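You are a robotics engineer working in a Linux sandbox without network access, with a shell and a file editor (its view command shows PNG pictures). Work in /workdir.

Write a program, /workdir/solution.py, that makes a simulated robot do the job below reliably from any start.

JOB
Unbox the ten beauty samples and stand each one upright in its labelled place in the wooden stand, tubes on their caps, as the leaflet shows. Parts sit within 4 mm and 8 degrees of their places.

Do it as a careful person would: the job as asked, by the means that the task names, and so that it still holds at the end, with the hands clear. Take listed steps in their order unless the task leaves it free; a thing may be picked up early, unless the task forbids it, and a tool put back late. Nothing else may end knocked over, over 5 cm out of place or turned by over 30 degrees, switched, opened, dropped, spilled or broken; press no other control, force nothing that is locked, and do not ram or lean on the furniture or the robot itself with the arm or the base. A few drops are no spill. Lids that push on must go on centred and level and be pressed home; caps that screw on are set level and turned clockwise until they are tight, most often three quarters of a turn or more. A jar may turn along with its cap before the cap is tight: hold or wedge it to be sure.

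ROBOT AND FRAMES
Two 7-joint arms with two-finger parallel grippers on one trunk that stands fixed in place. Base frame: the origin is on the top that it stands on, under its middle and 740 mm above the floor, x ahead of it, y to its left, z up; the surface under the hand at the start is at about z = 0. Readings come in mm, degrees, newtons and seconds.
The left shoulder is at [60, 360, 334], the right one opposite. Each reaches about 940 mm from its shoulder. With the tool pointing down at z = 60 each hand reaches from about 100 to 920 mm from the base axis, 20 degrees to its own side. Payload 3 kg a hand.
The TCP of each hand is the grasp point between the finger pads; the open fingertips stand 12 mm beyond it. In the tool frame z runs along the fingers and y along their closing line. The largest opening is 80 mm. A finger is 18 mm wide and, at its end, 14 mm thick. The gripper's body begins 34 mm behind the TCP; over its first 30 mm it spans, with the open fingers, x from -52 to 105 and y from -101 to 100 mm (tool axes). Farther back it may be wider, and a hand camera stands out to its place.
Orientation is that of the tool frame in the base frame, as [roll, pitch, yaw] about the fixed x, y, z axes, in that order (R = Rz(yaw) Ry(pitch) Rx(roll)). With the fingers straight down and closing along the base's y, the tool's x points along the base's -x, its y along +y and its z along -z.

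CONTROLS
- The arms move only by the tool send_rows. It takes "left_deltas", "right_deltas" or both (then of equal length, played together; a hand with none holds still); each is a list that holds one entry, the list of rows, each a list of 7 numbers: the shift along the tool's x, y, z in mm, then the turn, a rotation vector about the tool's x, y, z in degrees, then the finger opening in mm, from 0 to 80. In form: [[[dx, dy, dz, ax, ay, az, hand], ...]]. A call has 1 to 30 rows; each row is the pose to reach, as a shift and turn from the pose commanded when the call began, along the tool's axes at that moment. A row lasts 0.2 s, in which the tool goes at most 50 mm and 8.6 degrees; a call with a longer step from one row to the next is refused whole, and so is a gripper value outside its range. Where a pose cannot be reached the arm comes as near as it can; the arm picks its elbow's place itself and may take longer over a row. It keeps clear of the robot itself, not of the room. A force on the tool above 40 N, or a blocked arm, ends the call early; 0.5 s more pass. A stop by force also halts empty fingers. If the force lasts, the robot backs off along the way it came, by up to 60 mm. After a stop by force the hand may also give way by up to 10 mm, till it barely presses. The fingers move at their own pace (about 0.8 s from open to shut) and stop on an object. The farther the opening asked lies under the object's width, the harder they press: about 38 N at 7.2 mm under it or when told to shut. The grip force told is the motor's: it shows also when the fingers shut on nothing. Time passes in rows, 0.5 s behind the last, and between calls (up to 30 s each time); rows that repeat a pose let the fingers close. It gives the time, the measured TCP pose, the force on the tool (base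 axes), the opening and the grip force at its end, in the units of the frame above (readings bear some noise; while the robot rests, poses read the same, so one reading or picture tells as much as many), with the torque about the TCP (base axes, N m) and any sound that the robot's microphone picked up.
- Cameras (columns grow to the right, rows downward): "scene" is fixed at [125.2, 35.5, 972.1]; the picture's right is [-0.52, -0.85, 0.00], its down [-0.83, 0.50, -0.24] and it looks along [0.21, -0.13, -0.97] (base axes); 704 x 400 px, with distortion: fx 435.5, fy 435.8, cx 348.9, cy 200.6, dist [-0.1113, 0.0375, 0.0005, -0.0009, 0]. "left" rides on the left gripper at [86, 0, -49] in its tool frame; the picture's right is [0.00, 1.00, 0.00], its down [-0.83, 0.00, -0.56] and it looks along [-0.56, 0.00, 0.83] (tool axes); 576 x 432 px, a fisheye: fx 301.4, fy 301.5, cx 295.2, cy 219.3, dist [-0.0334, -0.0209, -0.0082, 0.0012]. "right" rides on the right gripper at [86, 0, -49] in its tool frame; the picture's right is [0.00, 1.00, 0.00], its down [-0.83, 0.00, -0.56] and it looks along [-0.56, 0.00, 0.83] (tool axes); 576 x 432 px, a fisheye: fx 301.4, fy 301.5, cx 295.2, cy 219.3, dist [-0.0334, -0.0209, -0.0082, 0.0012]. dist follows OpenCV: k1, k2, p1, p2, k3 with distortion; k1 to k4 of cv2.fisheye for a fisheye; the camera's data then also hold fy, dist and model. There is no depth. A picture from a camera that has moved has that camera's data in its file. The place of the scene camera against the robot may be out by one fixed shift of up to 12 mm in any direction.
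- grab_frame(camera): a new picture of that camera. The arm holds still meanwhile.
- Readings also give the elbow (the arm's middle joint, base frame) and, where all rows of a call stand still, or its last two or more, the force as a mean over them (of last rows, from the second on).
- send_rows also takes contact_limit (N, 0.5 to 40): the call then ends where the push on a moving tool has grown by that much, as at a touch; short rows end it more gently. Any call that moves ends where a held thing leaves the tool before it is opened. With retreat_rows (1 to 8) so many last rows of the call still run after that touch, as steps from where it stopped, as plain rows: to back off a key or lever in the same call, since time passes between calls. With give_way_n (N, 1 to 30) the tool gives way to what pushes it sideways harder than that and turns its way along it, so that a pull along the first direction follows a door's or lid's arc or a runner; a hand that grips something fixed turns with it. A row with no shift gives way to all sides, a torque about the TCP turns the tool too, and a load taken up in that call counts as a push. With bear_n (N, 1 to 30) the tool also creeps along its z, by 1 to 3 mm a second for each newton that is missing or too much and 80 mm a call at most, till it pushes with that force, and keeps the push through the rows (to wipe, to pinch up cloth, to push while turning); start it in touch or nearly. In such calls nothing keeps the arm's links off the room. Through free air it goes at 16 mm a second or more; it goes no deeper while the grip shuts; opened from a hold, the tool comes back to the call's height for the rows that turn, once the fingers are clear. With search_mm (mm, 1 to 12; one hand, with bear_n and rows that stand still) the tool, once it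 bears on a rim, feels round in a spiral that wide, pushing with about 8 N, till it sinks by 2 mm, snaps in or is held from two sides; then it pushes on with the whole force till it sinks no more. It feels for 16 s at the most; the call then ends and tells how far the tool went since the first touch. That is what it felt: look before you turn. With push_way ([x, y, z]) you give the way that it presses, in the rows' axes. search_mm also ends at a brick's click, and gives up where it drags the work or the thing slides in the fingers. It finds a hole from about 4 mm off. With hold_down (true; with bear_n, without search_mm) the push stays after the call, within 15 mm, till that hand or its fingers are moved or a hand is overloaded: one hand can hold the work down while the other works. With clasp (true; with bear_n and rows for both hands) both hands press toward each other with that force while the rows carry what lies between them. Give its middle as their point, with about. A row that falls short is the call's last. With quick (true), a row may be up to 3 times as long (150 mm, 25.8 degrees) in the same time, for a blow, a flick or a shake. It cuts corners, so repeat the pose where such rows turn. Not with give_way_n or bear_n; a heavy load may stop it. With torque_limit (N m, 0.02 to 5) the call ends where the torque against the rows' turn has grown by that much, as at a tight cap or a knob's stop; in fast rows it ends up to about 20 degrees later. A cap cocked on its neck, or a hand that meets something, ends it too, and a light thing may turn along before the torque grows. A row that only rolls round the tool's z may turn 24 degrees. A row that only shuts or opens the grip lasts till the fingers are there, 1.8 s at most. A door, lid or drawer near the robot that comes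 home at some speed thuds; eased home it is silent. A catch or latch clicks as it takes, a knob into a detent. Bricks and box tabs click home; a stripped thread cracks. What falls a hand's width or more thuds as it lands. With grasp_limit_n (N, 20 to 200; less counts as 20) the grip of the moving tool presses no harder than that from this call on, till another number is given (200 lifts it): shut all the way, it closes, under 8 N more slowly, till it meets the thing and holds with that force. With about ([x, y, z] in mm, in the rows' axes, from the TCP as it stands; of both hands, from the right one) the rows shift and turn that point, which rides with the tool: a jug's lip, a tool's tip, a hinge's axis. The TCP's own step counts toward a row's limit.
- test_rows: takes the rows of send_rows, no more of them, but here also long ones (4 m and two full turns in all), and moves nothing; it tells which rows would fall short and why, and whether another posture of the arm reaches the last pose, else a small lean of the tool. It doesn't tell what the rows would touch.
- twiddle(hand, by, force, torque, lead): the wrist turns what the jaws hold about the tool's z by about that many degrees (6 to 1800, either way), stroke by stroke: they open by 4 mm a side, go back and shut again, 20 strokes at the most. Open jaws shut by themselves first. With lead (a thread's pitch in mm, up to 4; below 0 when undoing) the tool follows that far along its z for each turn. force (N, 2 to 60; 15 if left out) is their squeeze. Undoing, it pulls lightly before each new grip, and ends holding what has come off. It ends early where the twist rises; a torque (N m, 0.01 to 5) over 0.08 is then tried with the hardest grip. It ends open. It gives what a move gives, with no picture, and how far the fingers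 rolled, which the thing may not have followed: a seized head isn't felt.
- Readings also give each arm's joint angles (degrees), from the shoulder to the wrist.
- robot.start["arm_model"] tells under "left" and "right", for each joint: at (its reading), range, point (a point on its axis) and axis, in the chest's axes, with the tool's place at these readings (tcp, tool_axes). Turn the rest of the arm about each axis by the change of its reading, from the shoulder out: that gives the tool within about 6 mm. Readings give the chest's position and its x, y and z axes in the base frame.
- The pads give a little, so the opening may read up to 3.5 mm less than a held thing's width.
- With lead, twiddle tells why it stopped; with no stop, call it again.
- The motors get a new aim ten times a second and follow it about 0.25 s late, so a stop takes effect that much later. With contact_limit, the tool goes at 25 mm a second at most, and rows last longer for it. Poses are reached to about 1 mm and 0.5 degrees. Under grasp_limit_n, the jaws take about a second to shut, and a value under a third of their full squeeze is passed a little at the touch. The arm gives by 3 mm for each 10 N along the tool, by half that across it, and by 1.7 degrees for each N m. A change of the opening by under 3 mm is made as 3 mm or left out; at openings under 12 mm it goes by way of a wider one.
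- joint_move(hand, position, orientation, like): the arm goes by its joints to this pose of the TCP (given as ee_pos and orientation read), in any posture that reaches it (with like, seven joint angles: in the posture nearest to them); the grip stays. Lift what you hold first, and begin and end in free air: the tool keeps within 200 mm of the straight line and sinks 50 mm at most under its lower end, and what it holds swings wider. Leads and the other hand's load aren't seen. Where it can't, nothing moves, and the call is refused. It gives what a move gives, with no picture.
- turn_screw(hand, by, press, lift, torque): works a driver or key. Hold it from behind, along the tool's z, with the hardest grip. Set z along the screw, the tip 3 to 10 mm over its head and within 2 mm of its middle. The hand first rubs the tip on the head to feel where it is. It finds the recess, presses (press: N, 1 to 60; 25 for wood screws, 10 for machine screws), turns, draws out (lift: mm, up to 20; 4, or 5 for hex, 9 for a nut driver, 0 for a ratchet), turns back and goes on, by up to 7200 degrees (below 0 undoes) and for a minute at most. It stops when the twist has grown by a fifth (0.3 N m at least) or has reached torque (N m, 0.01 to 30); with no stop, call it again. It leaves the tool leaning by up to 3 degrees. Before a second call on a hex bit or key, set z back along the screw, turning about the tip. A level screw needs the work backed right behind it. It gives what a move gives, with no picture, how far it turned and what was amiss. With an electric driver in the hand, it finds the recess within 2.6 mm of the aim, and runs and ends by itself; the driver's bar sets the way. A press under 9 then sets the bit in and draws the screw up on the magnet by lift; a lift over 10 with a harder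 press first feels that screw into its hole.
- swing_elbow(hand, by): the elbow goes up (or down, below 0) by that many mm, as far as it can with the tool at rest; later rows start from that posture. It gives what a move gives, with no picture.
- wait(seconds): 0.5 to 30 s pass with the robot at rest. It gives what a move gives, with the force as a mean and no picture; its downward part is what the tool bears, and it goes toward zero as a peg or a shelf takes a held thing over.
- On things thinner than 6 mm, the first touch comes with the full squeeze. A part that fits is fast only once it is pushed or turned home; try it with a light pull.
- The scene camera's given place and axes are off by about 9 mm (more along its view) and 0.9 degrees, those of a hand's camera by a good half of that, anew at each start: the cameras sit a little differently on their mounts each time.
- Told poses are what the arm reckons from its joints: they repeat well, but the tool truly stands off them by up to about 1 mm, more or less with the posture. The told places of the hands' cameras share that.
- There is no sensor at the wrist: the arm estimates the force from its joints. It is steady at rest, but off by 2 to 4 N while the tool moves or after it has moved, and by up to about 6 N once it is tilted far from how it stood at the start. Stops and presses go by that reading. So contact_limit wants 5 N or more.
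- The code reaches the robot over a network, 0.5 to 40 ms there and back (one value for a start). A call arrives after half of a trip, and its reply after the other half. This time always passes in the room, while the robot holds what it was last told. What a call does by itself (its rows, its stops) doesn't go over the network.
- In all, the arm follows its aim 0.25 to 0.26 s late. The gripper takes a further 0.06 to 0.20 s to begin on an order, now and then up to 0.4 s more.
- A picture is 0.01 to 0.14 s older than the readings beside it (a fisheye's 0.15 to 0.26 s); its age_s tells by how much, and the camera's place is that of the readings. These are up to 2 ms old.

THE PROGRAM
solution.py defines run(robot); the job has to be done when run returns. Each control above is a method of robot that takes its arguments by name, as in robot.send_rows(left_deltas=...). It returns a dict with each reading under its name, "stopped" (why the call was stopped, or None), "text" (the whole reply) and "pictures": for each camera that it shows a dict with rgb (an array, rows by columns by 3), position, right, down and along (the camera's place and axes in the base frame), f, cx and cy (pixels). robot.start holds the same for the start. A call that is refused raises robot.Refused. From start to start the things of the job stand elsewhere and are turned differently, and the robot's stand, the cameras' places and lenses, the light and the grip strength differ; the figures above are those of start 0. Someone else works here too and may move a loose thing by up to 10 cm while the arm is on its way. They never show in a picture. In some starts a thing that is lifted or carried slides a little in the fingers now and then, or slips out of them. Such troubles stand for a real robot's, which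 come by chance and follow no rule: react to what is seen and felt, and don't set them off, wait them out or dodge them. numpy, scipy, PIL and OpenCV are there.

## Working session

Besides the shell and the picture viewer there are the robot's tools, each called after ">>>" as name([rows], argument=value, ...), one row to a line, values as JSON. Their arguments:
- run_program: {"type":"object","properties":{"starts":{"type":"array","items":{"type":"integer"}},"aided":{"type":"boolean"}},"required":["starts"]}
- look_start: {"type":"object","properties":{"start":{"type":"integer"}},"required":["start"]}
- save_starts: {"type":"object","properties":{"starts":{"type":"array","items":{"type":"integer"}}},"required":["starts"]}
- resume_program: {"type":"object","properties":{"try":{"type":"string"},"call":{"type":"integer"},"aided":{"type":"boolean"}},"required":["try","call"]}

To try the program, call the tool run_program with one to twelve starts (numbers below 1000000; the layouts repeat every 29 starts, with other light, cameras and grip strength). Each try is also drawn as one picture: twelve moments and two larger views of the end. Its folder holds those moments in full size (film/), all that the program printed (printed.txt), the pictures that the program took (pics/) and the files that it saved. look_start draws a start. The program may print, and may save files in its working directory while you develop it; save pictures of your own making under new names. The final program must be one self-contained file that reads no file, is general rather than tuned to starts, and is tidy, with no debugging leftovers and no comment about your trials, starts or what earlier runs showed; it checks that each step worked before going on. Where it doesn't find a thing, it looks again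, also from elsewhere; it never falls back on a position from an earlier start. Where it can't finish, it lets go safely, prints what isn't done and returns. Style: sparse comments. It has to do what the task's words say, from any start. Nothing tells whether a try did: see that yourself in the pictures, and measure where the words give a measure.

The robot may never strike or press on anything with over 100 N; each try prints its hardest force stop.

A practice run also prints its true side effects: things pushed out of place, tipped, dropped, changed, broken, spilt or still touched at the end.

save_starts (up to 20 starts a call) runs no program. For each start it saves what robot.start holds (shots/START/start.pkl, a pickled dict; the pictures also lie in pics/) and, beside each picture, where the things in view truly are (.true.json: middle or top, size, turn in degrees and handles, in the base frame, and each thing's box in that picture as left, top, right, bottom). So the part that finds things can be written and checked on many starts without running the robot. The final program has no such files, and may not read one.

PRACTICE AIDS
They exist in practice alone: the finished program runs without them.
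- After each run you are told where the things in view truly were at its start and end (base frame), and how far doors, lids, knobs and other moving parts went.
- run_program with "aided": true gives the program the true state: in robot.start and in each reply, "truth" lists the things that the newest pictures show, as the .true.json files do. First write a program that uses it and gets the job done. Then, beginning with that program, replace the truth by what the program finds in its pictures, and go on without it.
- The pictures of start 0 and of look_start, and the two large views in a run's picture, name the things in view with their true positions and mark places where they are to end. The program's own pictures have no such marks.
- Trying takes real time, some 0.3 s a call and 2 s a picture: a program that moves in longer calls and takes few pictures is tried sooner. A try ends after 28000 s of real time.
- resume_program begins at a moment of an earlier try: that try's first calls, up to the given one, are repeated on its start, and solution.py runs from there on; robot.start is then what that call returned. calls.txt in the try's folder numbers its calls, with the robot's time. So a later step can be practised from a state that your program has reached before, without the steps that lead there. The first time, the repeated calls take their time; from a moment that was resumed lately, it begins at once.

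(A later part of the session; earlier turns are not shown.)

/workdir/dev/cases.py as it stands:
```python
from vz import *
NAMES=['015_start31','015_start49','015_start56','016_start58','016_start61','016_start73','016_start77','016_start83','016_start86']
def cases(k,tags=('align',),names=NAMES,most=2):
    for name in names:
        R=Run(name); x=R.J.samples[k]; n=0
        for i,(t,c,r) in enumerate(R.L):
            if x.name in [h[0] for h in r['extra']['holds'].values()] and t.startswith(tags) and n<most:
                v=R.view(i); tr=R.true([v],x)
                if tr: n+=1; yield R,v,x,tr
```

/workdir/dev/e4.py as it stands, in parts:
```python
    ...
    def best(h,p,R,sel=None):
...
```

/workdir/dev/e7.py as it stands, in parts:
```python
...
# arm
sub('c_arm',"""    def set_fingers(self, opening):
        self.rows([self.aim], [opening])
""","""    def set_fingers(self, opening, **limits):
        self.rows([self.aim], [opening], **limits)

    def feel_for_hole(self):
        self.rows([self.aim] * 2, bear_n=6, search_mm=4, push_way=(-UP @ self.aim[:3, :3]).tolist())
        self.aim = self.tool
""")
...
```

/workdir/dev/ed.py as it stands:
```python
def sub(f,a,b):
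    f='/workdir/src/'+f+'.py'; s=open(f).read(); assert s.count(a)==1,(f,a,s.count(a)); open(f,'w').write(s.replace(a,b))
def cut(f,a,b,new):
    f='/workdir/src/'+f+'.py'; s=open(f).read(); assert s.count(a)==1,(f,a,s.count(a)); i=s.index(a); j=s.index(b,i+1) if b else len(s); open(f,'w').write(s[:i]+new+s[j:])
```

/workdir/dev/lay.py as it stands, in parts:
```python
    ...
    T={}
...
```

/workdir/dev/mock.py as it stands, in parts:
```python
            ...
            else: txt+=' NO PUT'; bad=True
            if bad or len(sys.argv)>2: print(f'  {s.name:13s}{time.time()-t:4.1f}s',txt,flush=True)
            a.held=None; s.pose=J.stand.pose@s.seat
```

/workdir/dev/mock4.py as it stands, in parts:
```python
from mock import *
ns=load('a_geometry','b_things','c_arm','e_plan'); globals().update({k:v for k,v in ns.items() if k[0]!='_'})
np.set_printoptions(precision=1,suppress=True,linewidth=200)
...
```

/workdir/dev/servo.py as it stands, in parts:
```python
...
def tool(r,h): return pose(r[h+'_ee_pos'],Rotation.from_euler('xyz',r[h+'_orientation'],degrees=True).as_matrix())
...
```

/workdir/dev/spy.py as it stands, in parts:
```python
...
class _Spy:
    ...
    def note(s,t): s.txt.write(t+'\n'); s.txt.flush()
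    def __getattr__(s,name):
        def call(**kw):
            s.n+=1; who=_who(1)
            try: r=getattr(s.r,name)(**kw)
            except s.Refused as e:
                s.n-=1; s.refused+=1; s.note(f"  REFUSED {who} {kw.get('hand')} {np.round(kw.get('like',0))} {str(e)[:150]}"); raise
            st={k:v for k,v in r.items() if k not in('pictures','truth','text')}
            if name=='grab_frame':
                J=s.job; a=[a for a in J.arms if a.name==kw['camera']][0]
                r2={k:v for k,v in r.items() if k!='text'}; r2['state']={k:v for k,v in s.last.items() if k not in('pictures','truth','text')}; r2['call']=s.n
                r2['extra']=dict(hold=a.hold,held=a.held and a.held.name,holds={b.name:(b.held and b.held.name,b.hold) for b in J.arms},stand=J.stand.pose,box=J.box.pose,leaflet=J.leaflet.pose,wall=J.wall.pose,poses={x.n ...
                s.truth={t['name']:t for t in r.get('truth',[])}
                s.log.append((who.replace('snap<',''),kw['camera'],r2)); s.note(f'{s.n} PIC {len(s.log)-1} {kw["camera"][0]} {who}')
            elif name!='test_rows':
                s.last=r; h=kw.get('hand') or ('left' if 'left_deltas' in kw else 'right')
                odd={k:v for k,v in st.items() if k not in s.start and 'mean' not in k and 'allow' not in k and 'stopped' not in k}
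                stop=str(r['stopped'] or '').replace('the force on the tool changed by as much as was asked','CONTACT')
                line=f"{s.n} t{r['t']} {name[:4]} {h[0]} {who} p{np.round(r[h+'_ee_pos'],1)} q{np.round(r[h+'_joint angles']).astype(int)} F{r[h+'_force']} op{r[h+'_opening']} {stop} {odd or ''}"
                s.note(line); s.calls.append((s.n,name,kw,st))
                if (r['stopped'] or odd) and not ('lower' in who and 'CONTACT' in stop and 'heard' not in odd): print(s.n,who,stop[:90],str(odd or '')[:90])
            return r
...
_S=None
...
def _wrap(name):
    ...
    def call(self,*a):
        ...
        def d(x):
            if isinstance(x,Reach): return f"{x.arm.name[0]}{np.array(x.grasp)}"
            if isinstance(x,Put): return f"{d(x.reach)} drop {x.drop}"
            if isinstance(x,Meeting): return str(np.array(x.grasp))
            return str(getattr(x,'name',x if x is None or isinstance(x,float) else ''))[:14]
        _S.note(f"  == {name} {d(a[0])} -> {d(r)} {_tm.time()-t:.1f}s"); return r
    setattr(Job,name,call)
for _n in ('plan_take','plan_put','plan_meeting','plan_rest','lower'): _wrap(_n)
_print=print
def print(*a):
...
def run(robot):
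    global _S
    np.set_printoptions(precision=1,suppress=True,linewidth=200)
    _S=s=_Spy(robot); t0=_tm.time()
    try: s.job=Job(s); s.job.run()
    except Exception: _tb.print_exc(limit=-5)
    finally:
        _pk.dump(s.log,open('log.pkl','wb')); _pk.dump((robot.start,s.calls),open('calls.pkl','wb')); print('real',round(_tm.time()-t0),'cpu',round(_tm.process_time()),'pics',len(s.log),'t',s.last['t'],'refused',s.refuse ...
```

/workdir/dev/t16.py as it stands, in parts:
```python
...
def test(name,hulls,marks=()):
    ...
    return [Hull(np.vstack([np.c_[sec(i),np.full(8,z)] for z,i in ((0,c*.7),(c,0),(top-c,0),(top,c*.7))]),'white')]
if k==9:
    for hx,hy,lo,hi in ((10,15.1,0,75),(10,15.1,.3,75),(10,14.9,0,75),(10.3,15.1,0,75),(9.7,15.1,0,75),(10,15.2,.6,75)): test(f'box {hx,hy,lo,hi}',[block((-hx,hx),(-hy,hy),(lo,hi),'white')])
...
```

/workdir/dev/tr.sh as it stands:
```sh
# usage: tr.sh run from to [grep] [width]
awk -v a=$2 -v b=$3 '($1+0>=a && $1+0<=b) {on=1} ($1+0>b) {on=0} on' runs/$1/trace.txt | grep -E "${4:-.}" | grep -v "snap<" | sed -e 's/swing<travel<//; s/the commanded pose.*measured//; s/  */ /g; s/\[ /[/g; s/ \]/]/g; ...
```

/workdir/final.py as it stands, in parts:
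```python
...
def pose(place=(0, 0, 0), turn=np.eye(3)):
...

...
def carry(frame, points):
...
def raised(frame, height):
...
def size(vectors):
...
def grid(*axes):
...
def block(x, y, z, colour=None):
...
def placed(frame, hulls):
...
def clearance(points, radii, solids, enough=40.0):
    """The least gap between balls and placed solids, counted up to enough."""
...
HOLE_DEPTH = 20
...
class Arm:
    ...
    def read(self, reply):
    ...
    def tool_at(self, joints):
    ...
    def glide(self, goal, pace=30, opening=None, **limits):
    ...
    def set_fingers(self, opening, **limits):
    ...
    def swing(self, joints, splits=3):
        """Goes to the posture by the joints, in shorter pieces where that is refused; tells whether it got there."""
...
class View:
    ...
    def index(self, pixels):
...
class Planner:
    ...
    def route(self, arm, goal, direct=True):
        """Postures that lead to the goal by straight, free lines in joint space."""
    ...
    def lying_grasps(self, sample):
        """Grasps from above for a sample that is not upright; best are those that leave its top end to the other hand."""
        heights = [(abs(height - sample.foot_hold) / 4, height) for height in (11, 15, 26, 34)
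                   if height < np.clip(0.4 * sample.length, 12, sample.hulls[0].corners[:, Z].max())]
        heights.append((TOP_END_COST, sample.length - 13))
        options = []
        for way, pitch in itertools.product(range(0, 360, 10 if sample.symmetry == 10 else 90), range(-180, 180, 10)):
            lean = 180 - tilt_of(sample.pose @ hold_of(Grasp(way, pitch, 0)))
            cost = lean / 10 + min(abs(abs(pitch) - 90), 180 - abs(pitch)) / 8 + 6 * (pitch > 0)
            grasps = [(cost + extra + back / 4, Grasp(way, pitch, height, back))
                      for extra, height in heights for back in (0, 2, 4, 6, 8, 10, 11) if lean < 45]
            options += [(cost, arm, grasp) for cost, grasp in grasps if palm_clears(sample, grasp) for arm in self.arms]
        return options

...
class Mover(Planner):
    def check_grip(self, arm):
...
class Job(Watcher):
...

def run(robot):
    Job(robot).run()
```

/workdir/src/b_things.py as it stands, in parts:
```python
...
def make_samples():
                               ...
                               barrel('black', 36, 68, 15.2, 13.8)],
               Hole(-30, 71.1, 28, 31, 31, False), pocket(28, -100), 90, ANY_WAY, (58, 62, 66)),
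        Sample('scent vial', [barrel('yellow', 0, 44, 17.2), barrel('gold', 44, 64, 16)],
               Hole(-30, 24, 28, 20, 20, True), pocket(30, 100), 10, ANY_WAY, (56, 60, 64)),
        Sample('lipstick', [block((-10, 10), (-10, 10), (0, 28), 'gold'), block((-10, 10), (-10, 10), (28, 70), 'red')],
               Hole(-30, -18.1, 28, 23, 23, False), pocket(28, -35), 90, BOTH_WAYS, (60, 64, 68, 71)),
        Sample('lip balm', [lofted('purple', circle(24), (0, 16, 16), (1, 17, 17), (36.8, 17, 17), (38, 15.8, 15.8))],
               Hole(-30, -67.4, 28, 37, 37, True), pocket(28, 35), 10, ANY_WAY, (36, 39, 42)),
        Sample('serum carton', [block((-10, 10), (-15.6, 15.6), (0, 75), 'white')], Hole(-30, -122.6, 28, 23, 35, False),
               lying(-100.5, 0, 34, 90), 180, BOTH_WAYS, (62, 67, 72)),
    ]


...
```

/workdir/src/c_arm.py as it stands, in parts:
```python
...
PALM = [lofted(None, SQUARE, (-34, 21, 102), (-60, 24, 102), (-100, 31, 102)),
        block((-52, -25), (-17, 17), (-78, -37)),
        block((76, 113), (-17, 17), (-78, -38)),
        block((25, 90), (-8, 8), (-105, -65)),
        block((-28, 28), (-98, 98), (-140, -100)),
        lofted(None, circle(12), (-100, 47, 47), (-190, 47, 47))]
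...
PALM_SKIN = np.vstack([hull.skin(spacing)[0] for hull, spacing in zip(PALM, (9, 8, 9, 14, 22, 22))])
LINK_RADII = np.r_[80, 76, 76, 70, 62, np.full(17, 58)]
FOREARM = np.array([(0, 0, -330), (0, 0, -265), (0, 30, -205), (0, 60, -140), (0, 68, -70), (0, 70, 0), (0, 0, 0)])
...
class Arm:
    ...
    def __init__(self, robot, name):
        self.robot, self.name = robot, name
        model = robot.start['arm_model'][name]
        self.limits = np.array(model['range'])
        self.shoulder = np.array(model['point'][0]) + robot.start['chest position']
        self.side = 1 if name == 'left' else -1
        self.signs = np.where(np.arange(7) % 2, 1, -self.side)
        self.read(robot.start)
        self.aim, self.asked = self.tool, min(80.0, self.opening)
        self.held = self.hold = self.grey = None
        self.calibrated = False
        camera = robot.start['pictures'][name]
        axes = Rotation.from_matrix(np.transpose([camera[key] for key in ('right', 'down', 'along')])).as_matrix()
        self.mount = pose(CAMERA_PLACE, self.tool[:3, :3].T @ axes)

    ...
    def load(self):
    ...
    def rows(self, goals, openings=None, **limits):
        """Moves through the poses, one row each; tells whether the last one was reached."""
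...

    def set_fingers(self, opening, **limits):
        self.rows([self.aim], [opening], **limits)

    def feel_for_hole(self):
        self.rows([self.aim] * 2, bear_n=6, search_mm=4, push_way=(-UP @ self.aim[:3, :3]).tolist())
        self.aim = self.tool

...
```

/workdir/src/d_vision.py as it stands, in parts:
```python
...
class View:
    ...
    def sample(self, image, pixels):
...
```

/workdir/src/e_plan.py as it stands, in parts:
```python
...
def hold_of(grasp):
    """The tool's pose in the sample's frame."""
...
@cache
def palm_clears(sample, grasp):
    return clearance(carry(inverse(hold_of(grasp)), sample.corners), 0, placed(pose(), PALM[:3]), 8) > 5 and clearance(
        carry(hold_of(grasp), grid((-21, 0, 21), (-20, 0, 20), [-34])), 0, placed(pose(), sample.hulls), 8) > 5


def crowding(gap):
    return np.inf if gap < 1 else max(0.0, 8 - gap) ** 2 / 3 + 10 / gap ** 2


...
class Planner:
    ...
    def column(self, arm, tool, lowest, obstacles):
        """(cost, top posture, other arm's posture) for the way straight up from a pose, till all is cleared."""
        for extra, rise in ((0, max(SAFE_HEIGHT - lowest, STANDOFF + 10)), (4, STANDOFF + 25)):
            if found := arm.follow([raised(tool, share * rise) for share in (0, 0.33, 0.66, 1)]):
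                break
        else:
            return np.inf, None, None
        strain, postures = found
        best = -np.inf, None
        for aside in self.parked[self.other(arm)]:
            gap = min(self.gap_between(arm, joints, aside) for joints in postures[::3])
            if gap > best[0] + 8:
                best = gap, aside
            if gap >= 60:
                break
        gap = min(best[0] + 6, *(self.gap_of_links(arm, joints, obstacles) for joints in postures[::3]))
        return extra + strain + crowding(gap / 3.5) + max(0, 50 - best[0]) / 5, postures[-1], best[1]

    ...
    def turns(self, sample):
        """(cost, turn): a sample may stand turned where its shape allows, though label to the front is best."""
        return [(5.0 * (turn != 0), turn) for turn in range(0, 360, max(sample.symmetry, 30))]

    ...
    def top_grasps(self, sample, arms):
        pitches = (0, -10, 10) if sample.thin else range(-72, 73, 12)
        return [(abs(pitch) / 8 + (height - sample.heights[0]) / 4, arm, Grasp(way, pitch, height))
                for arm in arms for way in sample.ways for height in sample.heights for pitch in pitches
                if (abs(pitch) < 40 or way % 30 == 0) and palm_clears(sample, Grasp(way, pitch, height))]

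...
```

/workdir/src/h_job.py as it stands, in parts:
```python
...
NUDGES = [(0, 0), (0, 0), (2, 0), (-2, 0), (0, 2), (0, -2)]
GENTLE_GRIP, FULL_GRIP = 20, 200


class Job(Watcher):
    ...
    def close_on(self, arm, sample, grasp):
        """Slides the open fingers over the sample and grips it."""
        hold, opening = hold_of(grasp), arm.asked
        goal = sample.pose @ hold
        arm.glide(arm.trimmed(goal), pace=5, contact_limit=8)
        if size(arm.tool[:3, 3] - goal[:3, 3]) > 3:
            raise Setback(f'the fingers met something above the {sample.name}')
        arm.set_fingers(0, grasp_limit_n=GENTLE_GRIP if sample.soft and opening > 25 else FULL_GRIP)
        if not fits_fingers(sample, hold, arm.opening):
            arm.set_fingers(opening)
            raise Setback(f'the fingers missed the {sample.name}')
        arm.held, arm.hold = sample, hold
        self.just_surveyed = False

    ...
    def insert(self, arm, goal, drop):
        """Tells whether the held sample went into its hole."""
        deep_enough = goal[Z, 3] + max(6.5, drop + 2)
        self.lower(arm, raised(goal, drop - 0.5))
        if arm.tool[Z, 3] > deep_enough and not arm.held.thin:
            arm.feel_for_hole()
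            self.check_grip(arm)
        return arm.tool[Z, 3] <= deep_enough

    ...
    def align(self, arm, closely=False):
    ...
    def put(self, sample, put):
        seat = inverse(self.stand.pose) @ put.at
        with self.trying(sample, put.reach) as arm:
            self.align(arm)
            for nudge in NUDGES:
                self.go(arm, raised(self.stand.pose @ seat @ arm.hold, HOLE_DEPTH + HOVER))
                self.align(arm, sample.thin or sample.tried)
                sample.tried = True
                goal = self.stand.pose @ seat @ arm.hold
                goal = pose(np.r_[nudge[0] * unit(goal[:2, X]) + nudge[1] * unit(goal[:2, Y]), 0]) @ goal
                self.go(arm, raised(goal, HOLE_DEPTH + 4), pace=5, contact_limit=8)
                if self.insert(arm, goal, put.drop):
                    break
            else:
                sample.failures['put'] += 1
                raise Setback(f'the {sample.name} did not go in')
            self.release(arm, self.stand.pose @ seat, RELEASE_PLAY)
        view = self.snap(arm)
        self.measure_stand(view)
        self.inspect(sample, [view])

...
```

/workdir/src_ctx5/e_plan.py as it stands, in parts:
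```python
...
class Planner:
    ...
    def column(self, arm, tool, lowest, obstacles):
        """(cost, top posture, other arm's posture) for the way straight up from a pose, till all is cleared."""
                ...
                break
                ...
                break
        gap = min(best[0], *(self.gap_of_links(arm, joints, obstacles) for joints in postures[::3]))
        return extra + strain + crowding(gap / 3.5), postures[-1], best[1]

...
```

```bash
cd /workdir; cat > dev/e9.py <<'EOF'
from ed import *
sub('e_plan',"gap = min(best[0] + 6, *","gap = min(best[0], *")
sub('c_arm',"LINK_RADII = np.r_[80, 76, 76, 70, 62, np.full(17, 58)]","LINK_RADII = np.r_[80, 76, 76, 70, 62, np.full(12, 58), 46, 46, np.full(3, 58)]")
cut('e_plan',"def palm_clears(","def crowding(gap):","""def palm_clears(sample, grasp):
    palm = carry(hold_of(grasp), grid((-21, 0, 21), (-20, 0, 20), [-34]))
    return min(clearance(palm, 0, placed(pose(), sample.hulls)),
               clearance(sample.corners, 0, placed(hold_of(grasp), PALM[:3]))) > 3


""")
sub('e_plan',"return [(abs(pitch) / 8 + (height","return [(min(abs(pitch) / 8, 6) + (height")
sub('e_plan',"(5.0 * (turn != 0), turn)","(12.0 * (turn != 0), turn)")
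EOF
dev/py dev/e9.py; sed -i 's/ or len(sys.argv)>2/ or len(sys.argv)>2 or abs(r.grasp.pitch)%90>36 or (p and abs(p.reach.grasp.pitch)>40)/' dev/mock.py; (dev/py dev/mock.py "[15,19,0,1,2,4]"  > v/o1.txt & dev/py dev/mock.py "[26,14,18,20,27,28]"  > v/o2.txt; wait); cat v/o1.txt v/o2.txt | sed 's/  */ /g; s/\[[^]]*\]//g'
```

```text
layout 15 
 lip balm 7.6s take l(330, 0, 42, 0) gap 10.0 arms 303  put l(330, 0, 42, 0) gap 2.2 arms 36 turn 0 drop 0 
 serum carton 3.9s take l(0, -100, 26, 8) gap 4.5 arms 80  meet put r(270, 72, 62, 0) gap 9.3 arms 503 turn 0 drop 0 
layout 19 
 lip balm 7.9s take l(330, 0, 42, 0) gap 10.0 arms 341  put l(330, 0, 42, 0) gap 2.2 arms 37 turn 0 drop 0 
layout 0 
 lip balm 7.7s take l(330, 0, 42, 0) gap 10.0 arms 346  put l(330, 0, 42, 0) gap 2.2 arms 75 turn 0 drop 0 
layout 1 
 lip balm 8.4s take l(330, 0, 42, 0) gap 10.0 arms 366  put l(330, 0, 42, 0) gap 2.2 arms 52 turn 0 drop 0 
layout 2 
 lip balm 8.3s take l(330, 0, 42, 0) gap 10.0 arms 379  put l(330, 0, 42, 0) gap 2.2 arms 80 turn 0 drop 0 
layout 4 
layout 26 
 mask tube 7.6s take r(0, -70, 15, 11) gap 8.8 arms 7  meet put l(90, 0, 88, 0) gap 17.0 arms 80 turn 0 drop 0 
layout 14 
 mask tube 7.2s take r(0, -80, 11, 4) gap 4.2 arms 27  meet put l(90, 0, 88, 0) gap 17.0 arms 80 turn 0 drop 0 
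 scent vial 4.8s take l(150, -12, 56, 0) gap 20.5 arms 512  put l(330, -12, 56, 0) gap 8.2 arms 76 turn 180 drop 0 
 lip balm 8.8s take l(330, 0, 42, 0) gap 10.0 arms 463  put l(330, 0, 42, 0) gap 2.2 arms 75 turn 0 drop 0 
layout 18 
layout 20 
layout 27 
 mask tube 5.9s take r(0, -80, 11, 4) gap 4.2 arms 27  meet put l(90, 0, 88, 0) gap 17.0 arms 80 turn 0 drop 0 
 lip balm 8.1s take l(330, 0, 42, 0) gap 10.0 arms 463  put l(330, 0, 42, 0) gap 2.2 arms 75 turn 0 drop 0 
layout 28 
 mask tube 6.2s take r(0, -70, 15, 11) gap 8.8 arms 7  meet put l(90, 0, 88, 0) gap 17.0 arms 80 turn 0 drop 0 
```

```bash
cd /workdir; cat > dev/e10.py <<'EOF'
from ed import *
sub('e_plan',"cost + extra + back / 4, Grasp","cost + extra + (back / 3.5) ** 2, Grasp")
EOF
dev/py dev/e10.py; python3 - <<'EOF'
s=open('/workdir/dev/spy.py').read()
s=s.replace("'plan_rest','lower')","'plan_rest','insert')").replace("isinstance(x,float)","isinstance(x,(float,bool,np.bool_))")
s=s.replace("s.note(line);","s.note(line); ('search_mm' in kw) and s.note('    TEXT '+r['text'].replace('\\n',' | ')[:420]);")
s=s.replace("def run(robot):","""INJECT={}
_rng=np.random.default_rng(1); _did=set()
_ins=Job.insert
def _insert(self,arm,goal,drop):
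    if INJECT.get('offset') and not arm.held.thin and ('o',arm.held.name) not in _did:
        _did.add(('o',arm.held.name)); a=_rng.uniform(0,6.28); d=INJECT['offset']*np.array([np.cos(a),np.sin(a),0]); _S.note(f'INJ offset {d}'); goal=pose(d)@goal; arm.glide(raised(goal,HOLE_DEPTH+4),pace=5)
    return _ins(self,arm,goal,drop)
Job.insert=_insert
_trav=Job.travel
def _travel(self,arm,goal):
    s=arm.held
    if s and self.samples.index(s) in INJECT.get('drop',()) and ('d',s.name) not in _did and size(arm.tool[:3,3]-arm.tool_at(goal)[:3,3])>60:
        _did.add(('d',s.name)); q=self.route(arm,goal)[0]; arm.swing(arm.joints+_rng.uniform(.15,1)*(q-arm.joints)); print('INJ drop',s.name,arm.tool[:3,3])
        arm.set_fingers(min(80,arm.opening+12)); arm.set_fingers(0); self.check_grip(arm)
    return _trav(self,arm,goal)
Job.travel=_travel
def run(robot):
    global _rng
    _rng=np.random.default_rng(int(abs(robot.start['pictures']['scene']['position'][0])*100))
    if 'pick' in INJECT: INJECT['drop']=set(_rng.choice(INJECT['from'],INJECT['pick'],replace=False))""")
s=s.replace("    global _S\n","").replace("global _rng\n","global _rng,_S\n")
open('/workdir/dev/spy.py','w').write(s)
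EOF
cat > dev/build.sh <<'EOF'
cd /workdir; cat src/*.py > final.py; cat final.py dev/spy.py > solution.py; echo "INJECT.update($1)" >> solution.py; python3 -c "import solution"
EOF
sh dev/build.sh "offset=3"; tail -5 solution.py | cut -c1-150
```

```text
    try: s.job=Job(s); s.job.run()
    except Exception: _tb.print_exc(limit=-5)
    finally:
        _pk.dump(s.log,open('log.pkl','wb')); _pk.dump((robot.start,s.calls),open('calls.pkl','wb')); print('real',round(_tm.time()-t0),'cpu',round(_t
INJECT.update(offset=3)
```

>>> run_program(starts=[102,106], aided=true)

```text
start 102: the program ran to its end; ended at 724 s after 426 calls; force stops 0; side effects: none; picture: runs/017_start102/film.png
truly, at the start (base frame, mm): large taming cream sachet middle [396.0, 110.0, 54.0], turned -90.0 degrees; small taming cream sachet middle [396.0, -70.0, 44.0], turned -90.0 degrees; dry shampoo can middle [394.0, 17.0, 57.0], turned -90.0 degrees; mint mask tube middle [245.0, 115.0, 33.0], turned -90.0 degrees; mini hand cream tube middle [244.0, -63.0, 32.0], turned -90.0 degrees; square polish bottle middle [334.0, -75.0, 38.0], turned -90.0 degrees; scent vial middle [336.0, 125.0, 36.0], turned -90.0 degrees; square lipstick middle [302.0, -137.0, 35.0], turned 75.0 degrees; lip balm pot middle [334.0, 60.0, 23.0], turned -90.0 degrees; serum carton middle [243.0, 25.0, 34.0], turned -90.0 degrees; sample stand leaflet middle [570.0, -261.0, 133.0], turned -87.0 degrees; sample stand middle [306.0, -320.0, 23.0], turned -90.0 degrees; open july box middle [306.0, 25.0, 17.0], turned -90.0 degrees
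truly, at the end (base frame, mm): large taming cream sachet middle [350.0, -221.0, 76.0], turned -90.0 degrees; small taming cream sachet middle [351.0, -307.0, 66.0], turned -90.0 degrees; dry shampoo can middle [352.0, -376.0, 79.0], turned -90.0 degrees; mint mask tube middle [352.0, -437.0, 74.0], turned -90.0 degrees; mini hand cream tube middle [276.0, -196.0, 51.0], turned -89.0 degrees; square polish bottle middle [276.0, -248.0, 42.0], turned -90.0 degrees; scent vial middle [276.0, -294.0, 40.0], turned -90.0 degrees; square lipstick middle [276.0, -337.0, 43.0], turned 89.0 degrees; lip balm pot middle [277.0, -385.0, 27.0], turned -87.0 degrees; serum carton middle [277.0, -441.0, 46.0], turned -90.0 degrees
[234] 234 feel_for_hole<insert<_insert<put stopped in row 2 (left hand): it sank and bears again, or is held from two sides; the comm {'the left tool went since the first touch': [1.9, -0.5, -19.9]}
[261] 261 feel_for_hole<insert<_insert<put stopped in row 2 (left hand): it sank and bears again, or is held from two sides; the comm {'the left tool went since the first touch': [-2.2, -1.7, -20.1]}
[293] 293 feel_for_hole<insert<_insert<put stopped in row 2 (left hand): it sank and bears again, or is held from two sides; the comm {'the left tool went since the first touch': [2.2, 3.4, -19.9]}
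[326] 326 feel_for_hole<insert<_insert<put stopped in row 2 (left hand): it sank and bears again, or is held from two sides; the comm {'the left tool went since the first touch': [-0.8, 1.2, -17.9]}
[426] All ten samples stand in their places.
[426] real 471 cpu 119 pics 86 t 723.8 refused 0

start 106: the program ran to its end; ended at 690 s after 419 calls; force stops 0; side effects: none; picture: runs/017_start106/film.png
truly, at the start (base frame, mm): large taming cream sachet middle [396.0, 160.0, 54.0], turned -90.0 degrees; small taming cream sachet middle [396.0, -20.0, 44.0], turned -90.0 degrees; dry shampoo can middle [394.0, 67.0, 57.0], turned -90.0 degrees; mint mask tube middle [245.0, 165.0, 33.0], turned -90.0 degrees; mini hand cream tube middle [244.0, -13.0, 32.0], turned -90.0 degrees; square polish bottle middle [334.0, -25.0, 38.0], turned -90.0 degrees; scent vial middle [336.0, 175.0, 36.0], turned -90.0 degrees; square lipstick middle [334.0, 40.0, 39.0], turned -90.0 degrees; lip balm pot middle [334.0, 110.0, 23.0], turned -90.0 degrees; serum carton middle [243.0, 75.0, 34.0], turned -90.0 degrees; sample stand leaflet middle [567.0, -74.0, 133.0], turned -95.0 degrees; sample stand middle [306.0, -270.0, 23.0], turned -90.0 degrees; open july box middle [306.0, 75.0, 17.0], turned -90.0 degrees
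truly, at the end (base frame, mm): large taming cream sachet middle [348.0, -176.0, 76.0], turned -89.0 degrees; small taming cream sachet middle [350.0, -262.0, 66.0], turned -89.0 degrees; dry shampoo can middle [352.0, -331.0, 79.0], turned -88.0 degrees; mint mask tube middle [353.0, -392.0, 74.0], turned -89.0 degrees; mini hand cream tube middle [274.0, -151.0, 51.0], turned -88.0 degrees; square polish bottle middle [275.0, -204.0, 42.0], turned -88.0 degrees; scent vial middle [275.0, -251.0, 40.0], turned -90.0 degrees; square lipstick middle [276.0, -293.0, 43.0], turned -88.0 degrees; lip balm pot middle [276.0, -342.0, 27.0], turned -91.0 degrees; serum carton middle [277.0, -396.0, 46.0], turned -89.0 degrees
[227] 227 feel_for_hole<insert<_insert<put stopped in row 2 (left hand): it sank and bears again, or is held from two sides; the comm {'the left tool went since the first touch': [1.0, -1.1, -19.9]}
[254] 254 feel_for_hole<insert<_insert<put  {'the left tool went since the first touch': [2.2, -3.3, -3.3]}
[261] the nail polish has slid in the fingers
[302] 302 feel_for_hole<insert<_insert<put stopped in row 2 (left hand): it sank and bears again, or is held from two sides; the comm {'the left tool went since the first touch': [2.2, -0.7, -19.8]}
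[330] 330 feel_for_hole<insert<_insert<put stopped in row 2 (left hand): it sank and bears again, or is held from two sides; the comm {'the left tool went since the first touch': [0.9, 1.3, -17.8]}
[363] 363 feel_for_hole<insert<_insert<put stopped in row 2 (left hand): it sank and bears again, or is held from two sides; the comm {'the left tool went since the first touch': [-2.4, 0.0, -19.5]}
[402] 402 feel_for_hole<insert<_insert<put stopped in row 2 (left hand): it sank and bears again, or is held from two sides; the comm {'the left tool went since the first touch': [-1.6, 2.8, -19.9]}
[419] All ten samples stand in their places.
[419] real 480 cpu 115 pics 90 t 689.5 refused 0
```

```bash
cd /workdir; grep -h "TEXT" runs/017_start106/trace.txt | head -2 | cut -c1-330; sh dev/tr.sh 017_start106 250 272 "." 170; grep -h "serum" runs/017_start10*/trace.txt | grep -v review | grep "measure_hold\|sight" | sed 's/  */ /g' | cut -c1-190; grep -h "set_fingers<close_on" runs/017_start10*/trace.txt | grep -o "op[0-9.]*" | tr '\n' ' '
```

```text
    TEXT t: 375.8 | left_ee_pos: [273.6, -146.1, 78.3] | left_orientation: [-179.6, 1.4, -179.3] | left_force: [-0.5, 0.7, 1.2] | left_mean force: [-0.21, 0.87, 4.03] | left_moment: [-0.08, -0.18, 0.07] | left_opening: 29.9 | left_grip_force: 23.4 | left_joint angles: [49.8, 26.0, 16.2, 127.2, -17.7, 27.9, 80.7] | left_elbow: [1
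    TEXT t: 424.8 | left_ee_pos: [275.4, -203.7, 91.3] | left_orientation: [179.1, 1.6, -155.5] | left_force: [2.0, 5.5, 3.1] | left_mean force: [0.84, 2.76, 6.03] | left_moment: [-0.15, 0.08, -0.02] | left_opening: 13.9 | left_grip_force: 23.1 | left_joint angles: [55.2, 31.1, 14.2, 114.2, -14.7, 37.3, 103.9] | left_elbow: [176
 fit m_stand<align<put stand v1 e0.94 c0.82 s0.01 n496 at[305.9 -270.4 23.5] err[-0.1 -0.4 0.5] tilt0/0
 fit m_hold<align<put nail polish v1 e0.91 c0.71 s0.21 n244 at[274.7 -199. 87.3] err[-0.3 -1. 1.3] tilt1/1
251 t405.2 send l go<put p[275.5 -198.7 98.5]  op13.8 
INJ offset [-2.9 -0.7 0.]
252 t406.1 send l _insert<put p[273.1 -199.3 98.3]  op13.8 
253 t407.7 send l lower<insert<_insert<put p[273.2 -200.3 94.7]  op13.8  5 (left hand): CONTACT; the commanded pose now lies on the row's line, as far along as the tool g
254 t424.8 send l feel_for_hole<insert<_insert<put p[275.4 -203.7 91.3]  op13.9 {'the left tool went since the first touch': [2.2, -3.3, -3.3]}
 TEXT t: 424.8 | left_ee_pos: [275.4, -203.7, 91.3] | left_orientation: [179.1, 1.6, -155.5] | left_force: [2.0, 5.5, 3.1] | left_mean force: [0.84, 2.76, 6.03] | left_mo
!!! 254 feel_for_hole<insert<_insert<put {'the left tool went since the first touch': [2.2, -3.3, -3.3]}
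 == insert left -> False 11.3s
255 t425.7 send l go<put p[274.1 -200.1 118.]  op13.8 
 fit m_stand<align<put stand v1 e0.93 c0.77 s0.01 n464 at[305. -274.3 23.6] err[-0. -0.3 0.6] tilt0/0
 fit m_hold<align<put nail polish v1 e0.90 c0.72 s0.19 n229 at[270.3 -201.5 88.8] err[-0.7 -0.5 1.8] tilt8/9
258 t430.5 join r _travel<side_views<m_hold<align<put p[412.5 -363.4 274.4]  op31.7 
261 t434.8 join r _travel<side_views<m_hold<align<put p[500.4 -360.8 364.3]  op79.8 
 fit side_views<m_hold<align stand v1 e0.89 c0.67 s0.00 n588 at[304.8 -273.3 21.4] err[-0.2 0.7 -1.6] tilt0/0
 fit m_hold<align<put nail polish v2 e0.90 c0.77 s0.11 n334 at[271.4 -201.1 88.4] err[0.4 -0.1 1.4] tilt11/9
!!! the nail polish has slid in the fingers
262 t439.4 send l rise p[275.3 -199.2 232.1]  op13.9 
 == plan_put left -> l[19. -11.7 63.9 0.5 2.6] drop 0 0.0s
263 t440.6 join l _travel<arrange<put p[272.1 -204.1 228.3]  op13.9 
 fit m_stand<align<put stand v1 e0.98 c0.90 s0.01 n648 at[304.4 -274.6 22.7] err[-0.6 -0.6 -0.3] tilt0/0
 fit m_hold<align<put nail polish v1 e0.92 c0.81 s0.08 n235 at[275. -202.8 198.1] err[1. 0.2 0.1] tilt1/2
266 t443.4 send l go<put p[270. -204.3 118.]  op13.8 
 fit m_stand<align<put stand v1 e0.96 c0.82 s0.06 n496 at[304.8 -274.5 23.6] err[-0.2 -0.5 0.6] tilt0/0
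 fit m_hold<align<put nail polish v1 e0.91 c0.78 s0.16 n235 at[272.8 -203.5 88.] err[0.8 -0.5 1.] tilt0/2
269 t448.4 join r _travel<side_views<m_hold<align<put p[386.4 -224.1 207.]  op79.8 
272 t452.6 join r _travel<side_views<m_hold<align<put p[500.8 -361.8 364.5]  op79.8 
 fit side_views<m_hold<align stand v1 e0.90 c0.72 s0.01 n398 at[304.4 -273.6 21.2] err[-0.6 0.4 -1.8] tilt0/0
 fit m_hold<align<put nail polish v2 e0.88 c0.68 s0.13 n378 at[272.1 -203.7 88.3] err[0.1 -0.7 1.3] tilt1/2
 fit sight<take serum carton v1 e1.00 c0.73 s0.04 n240 [-2.3 0.2 2.3 -0.4 0.8 -0. ] at[241. 25.7 37.4] err[-3. 0.7 3.4] tilt91/90
 fit measure_hold<take serum carton v1 e0.96 c0.54 s0.30 n222 [-1.1 0.3 1.1 -0.5 -0.5 -0.5] at[242.8 25.1 174.2] err[-1.2 0.1 2.2] tilt90/90
 fit measure_hold<hand_over serum carton v1 e0.97 c0.59 s0.48 n198 [ 0.1 -1.1 3.4 0. 0.1 0.5] at[389.5 -22.7 297.2] err[ 0.5 1.3 -0.8] tilt90/90
 fit measure_hold<align<put serum carton v1 e0.99 c0.80 s0.06 n240 [ 0.2 0.5 0. -0.1 -0.6 -0.1] at[ 275.9 -439.5 202.8] err[ 0.9 0.5 -0.2] tilt1/0
 fit measure_hold<align<put serum carton v1 e1.00 c0.79 s0.07 n240 [ 0.3 -0. -0.4 0.2 0.2 0. ] at[ 276.2 -440.5 91.6] err[ 0.2 -0.5 -0.4] tilt0/1
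 fit sight<take serum carton v1 e1.00 c0.70 s0.01 n240 [-1. 0.7 -0.1 -0.5 0.9 0. ] at[242. 75.5 34.8] err[-1. 0.5 0.8] tilt91/90
 fit measure_hold<take serum carton v1 e0.96 c0.69 s0.40 n223 [-0.5 0.2 1. -0. -0.1 -0. ] at[242.9 76.2 174.5] err[-1.1 0.2 -0.5] tilt90/90
 fit measure_hold<hand_over serum carton v1 e0.98 c0.92 s0.35 n240 [-2.5 -0.4 -0.8 0.4 -0.9 0. ] at[420.6 29.9 327.1] err[0.6 1.9 2.1] tilt49/50
 fit measure_hold<align<put serum carton v1 e0.98 c0.93 s0.48 n240 [-0.7 -0.3 1.3 0.1 -0. -0.5] at[ 277.7 -397.7 139.6] err[-0.3 0.3 1.6] tilt0/0
 fit measure_hold<align<put serum carton v1 e1.00 c0.88 s0.32 n234 [-0.4 -0. -0.2 0. 0.8 0.1] at[ 277. -396.9 91.9] err[0. 0.1 1.9] tilt1/0
op5.6 op4.1 op33.7 op25.7 op9.2 op20.7 op30.1 op13.9 op15.7 op19.4 op32.4 op31.1 op19.6 op5.6 op4.2 op33.4 op25.9 op10.9 op20.7 op29.9 op13.8 op15.9 op19.8 op32.8 op31.2 op31.2 
```

```bash
cd /workdir; cat > dev/t20.py <<'EOF'
import pickle,sys
for name in sys.argv[1:]:
    st,calls=pickle.load(open(f'runs/{name}/calls.pkl','rb')); out=[]
    for i,(n,nm,kw,s) in enumerate(calls):
        for h in('left','right'):
            d=kw.get(h+'_deltas')
            if d and len(d[0])==1 and d[0][0][6]==0 and ('grasp_limit_n' in kw or (name<'017' and calls[i-1][3][h+'_grip_force']<5)): out.append(f"{h[0]}{s[h+'_opening']}/{s[h+'_grip_force']:.0f}>{calls[i+2][3][h+'_grip_force']:.0f}")
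    print(name,' '.join(out))
EOF
dev/py dev/t20.py 017_start102 017_start106 016_start61 015_start31; sed -i "s/^NAMES=.*/NAMES=['017_start102','017_start106']/" dev/cases.py; python3 - <<'EOF'
s=open('/workdir/dev/t16.py').read()
i=s.index('if k==9:')
s=s[:i]+'''for hy in (15.6,15.8,16): test(f'box {hy}',[block((-10,10),(-hy,hy),(0,75),'white')])
'''
open('/workdir/dev/t16.py','w').write(s)
EOF
dev/py dev/t16.py 9
```

```text
017_start102 l5.6/26>27 l4.1/27>27 l33.7/27>27 l25.7/27>28 r9.2/26>27 r20.7/27>27 l30.1/27>27 l13.9/27>27 l15.7/27>28 l19.4/27>27 l32.4/27>27 l31.1/18>18 r19.6/16>16
017_start106 l5.6/23>22 l4.2/23>23 l33.4/22>23 r25.9/23>23 l10.9/22>24 r20.7/23>22 l29.9/23>23 l13.8/22>23 l15.9/23>23 l19.8/23>23 l32.8/23>23 r31.2/19>19 l31.2/18>19
016_start61 l5.8/32>32 r3.8/32>32 l33.9/32>32 r25.9/32>32 l11.5/32>32 r21.1/32>32 l29.8/32>32 l14.1/32>32 l15.4/33>32 l19.5/33>32 l32.6/32>32 r30.7/32>32 l29.8/32>32
015_start31 r5.5/33>33 r4.0/33>33 l33.8/32>33 r25.6/33>32 l12.4/33>33 r20.8/33>33 l29.6/33>33 l14.1/33>33 l15.8/33>33 l19.3/33>33 l32.5/34>33 r30.9/33>33 l30.2/33>33
box 15.6               3 mean [ 0.4   0.19 -1.1   0.99  0.38] sd [0.24 0.03 0.11] x: [0.5 0.7 0.1]
box 15.8               3 mean [-0.4   0.19 -0.62  0.99  0.94] sd [0.35 0.03 0.22] x: [ 0.1 -0.5 -0.8]
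box 16                 3 mean [-1.09  0.18 -0.16  0.99  1.24] sd [0.52 0.03 0.32] x: [-0.4 -1.3 -1.6]
```

```bash
cd /workdir; cat > dev/e11.py <<'EOF'
from ed import *
sub('b_things',"(-15.6, 15.6)","(-15.8, 15.8)")
sub('c_arm',"""    def set_fingers(self, opening, **limits):
        self.rows([self.aim], [opening], **limits)
""","""    def set_fingers(self, opening):
        self.rows([self.aim], [opening])

    def grip(self, gently):
        limit = {} if gently == self.gentle else {'grasp_limit_n': 20 if gently else 200}
        self.gentle = gently
        self.rows([self.aim], [0], **limit)
""")
sub('c_arm',"self.calibrated = False","self.calibrated = self.gentle = False")
sub('h_job',"arm.set_fingers(0, grasp_limit_n=GENTLE_GRIP if sample.soft and opening > 25 else FULL_GRIP)","arm.grip(gently=sample.soft and opening > 25)")
sub('h_job',"\nGENTLE_GRIP, FULL_GRIP = 20, 200","")
sub('h_job',"""                self.align(arm, sample.thin or sample.tried)
                sample.tried = True
""","""                self.align(arm, sample.thin or sample.tried)
""")
sub('h_job',"""                if self.insert(arm, goal, put.drop):
                    break
""","""                if self.insert(arm, goal, put.drop):
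                    break
                sample.tried = True
""")
sub('h_job',"deep_enough and not arm.held.thin:","deep_enough and arm.held.tried and not arm.held.thin:")
sub('c_arm',"search_mm=4","search_mm=3.5")
EOF
dev/py dev/e11.py; sh dev/build.sh
```

```text
(no output)
```

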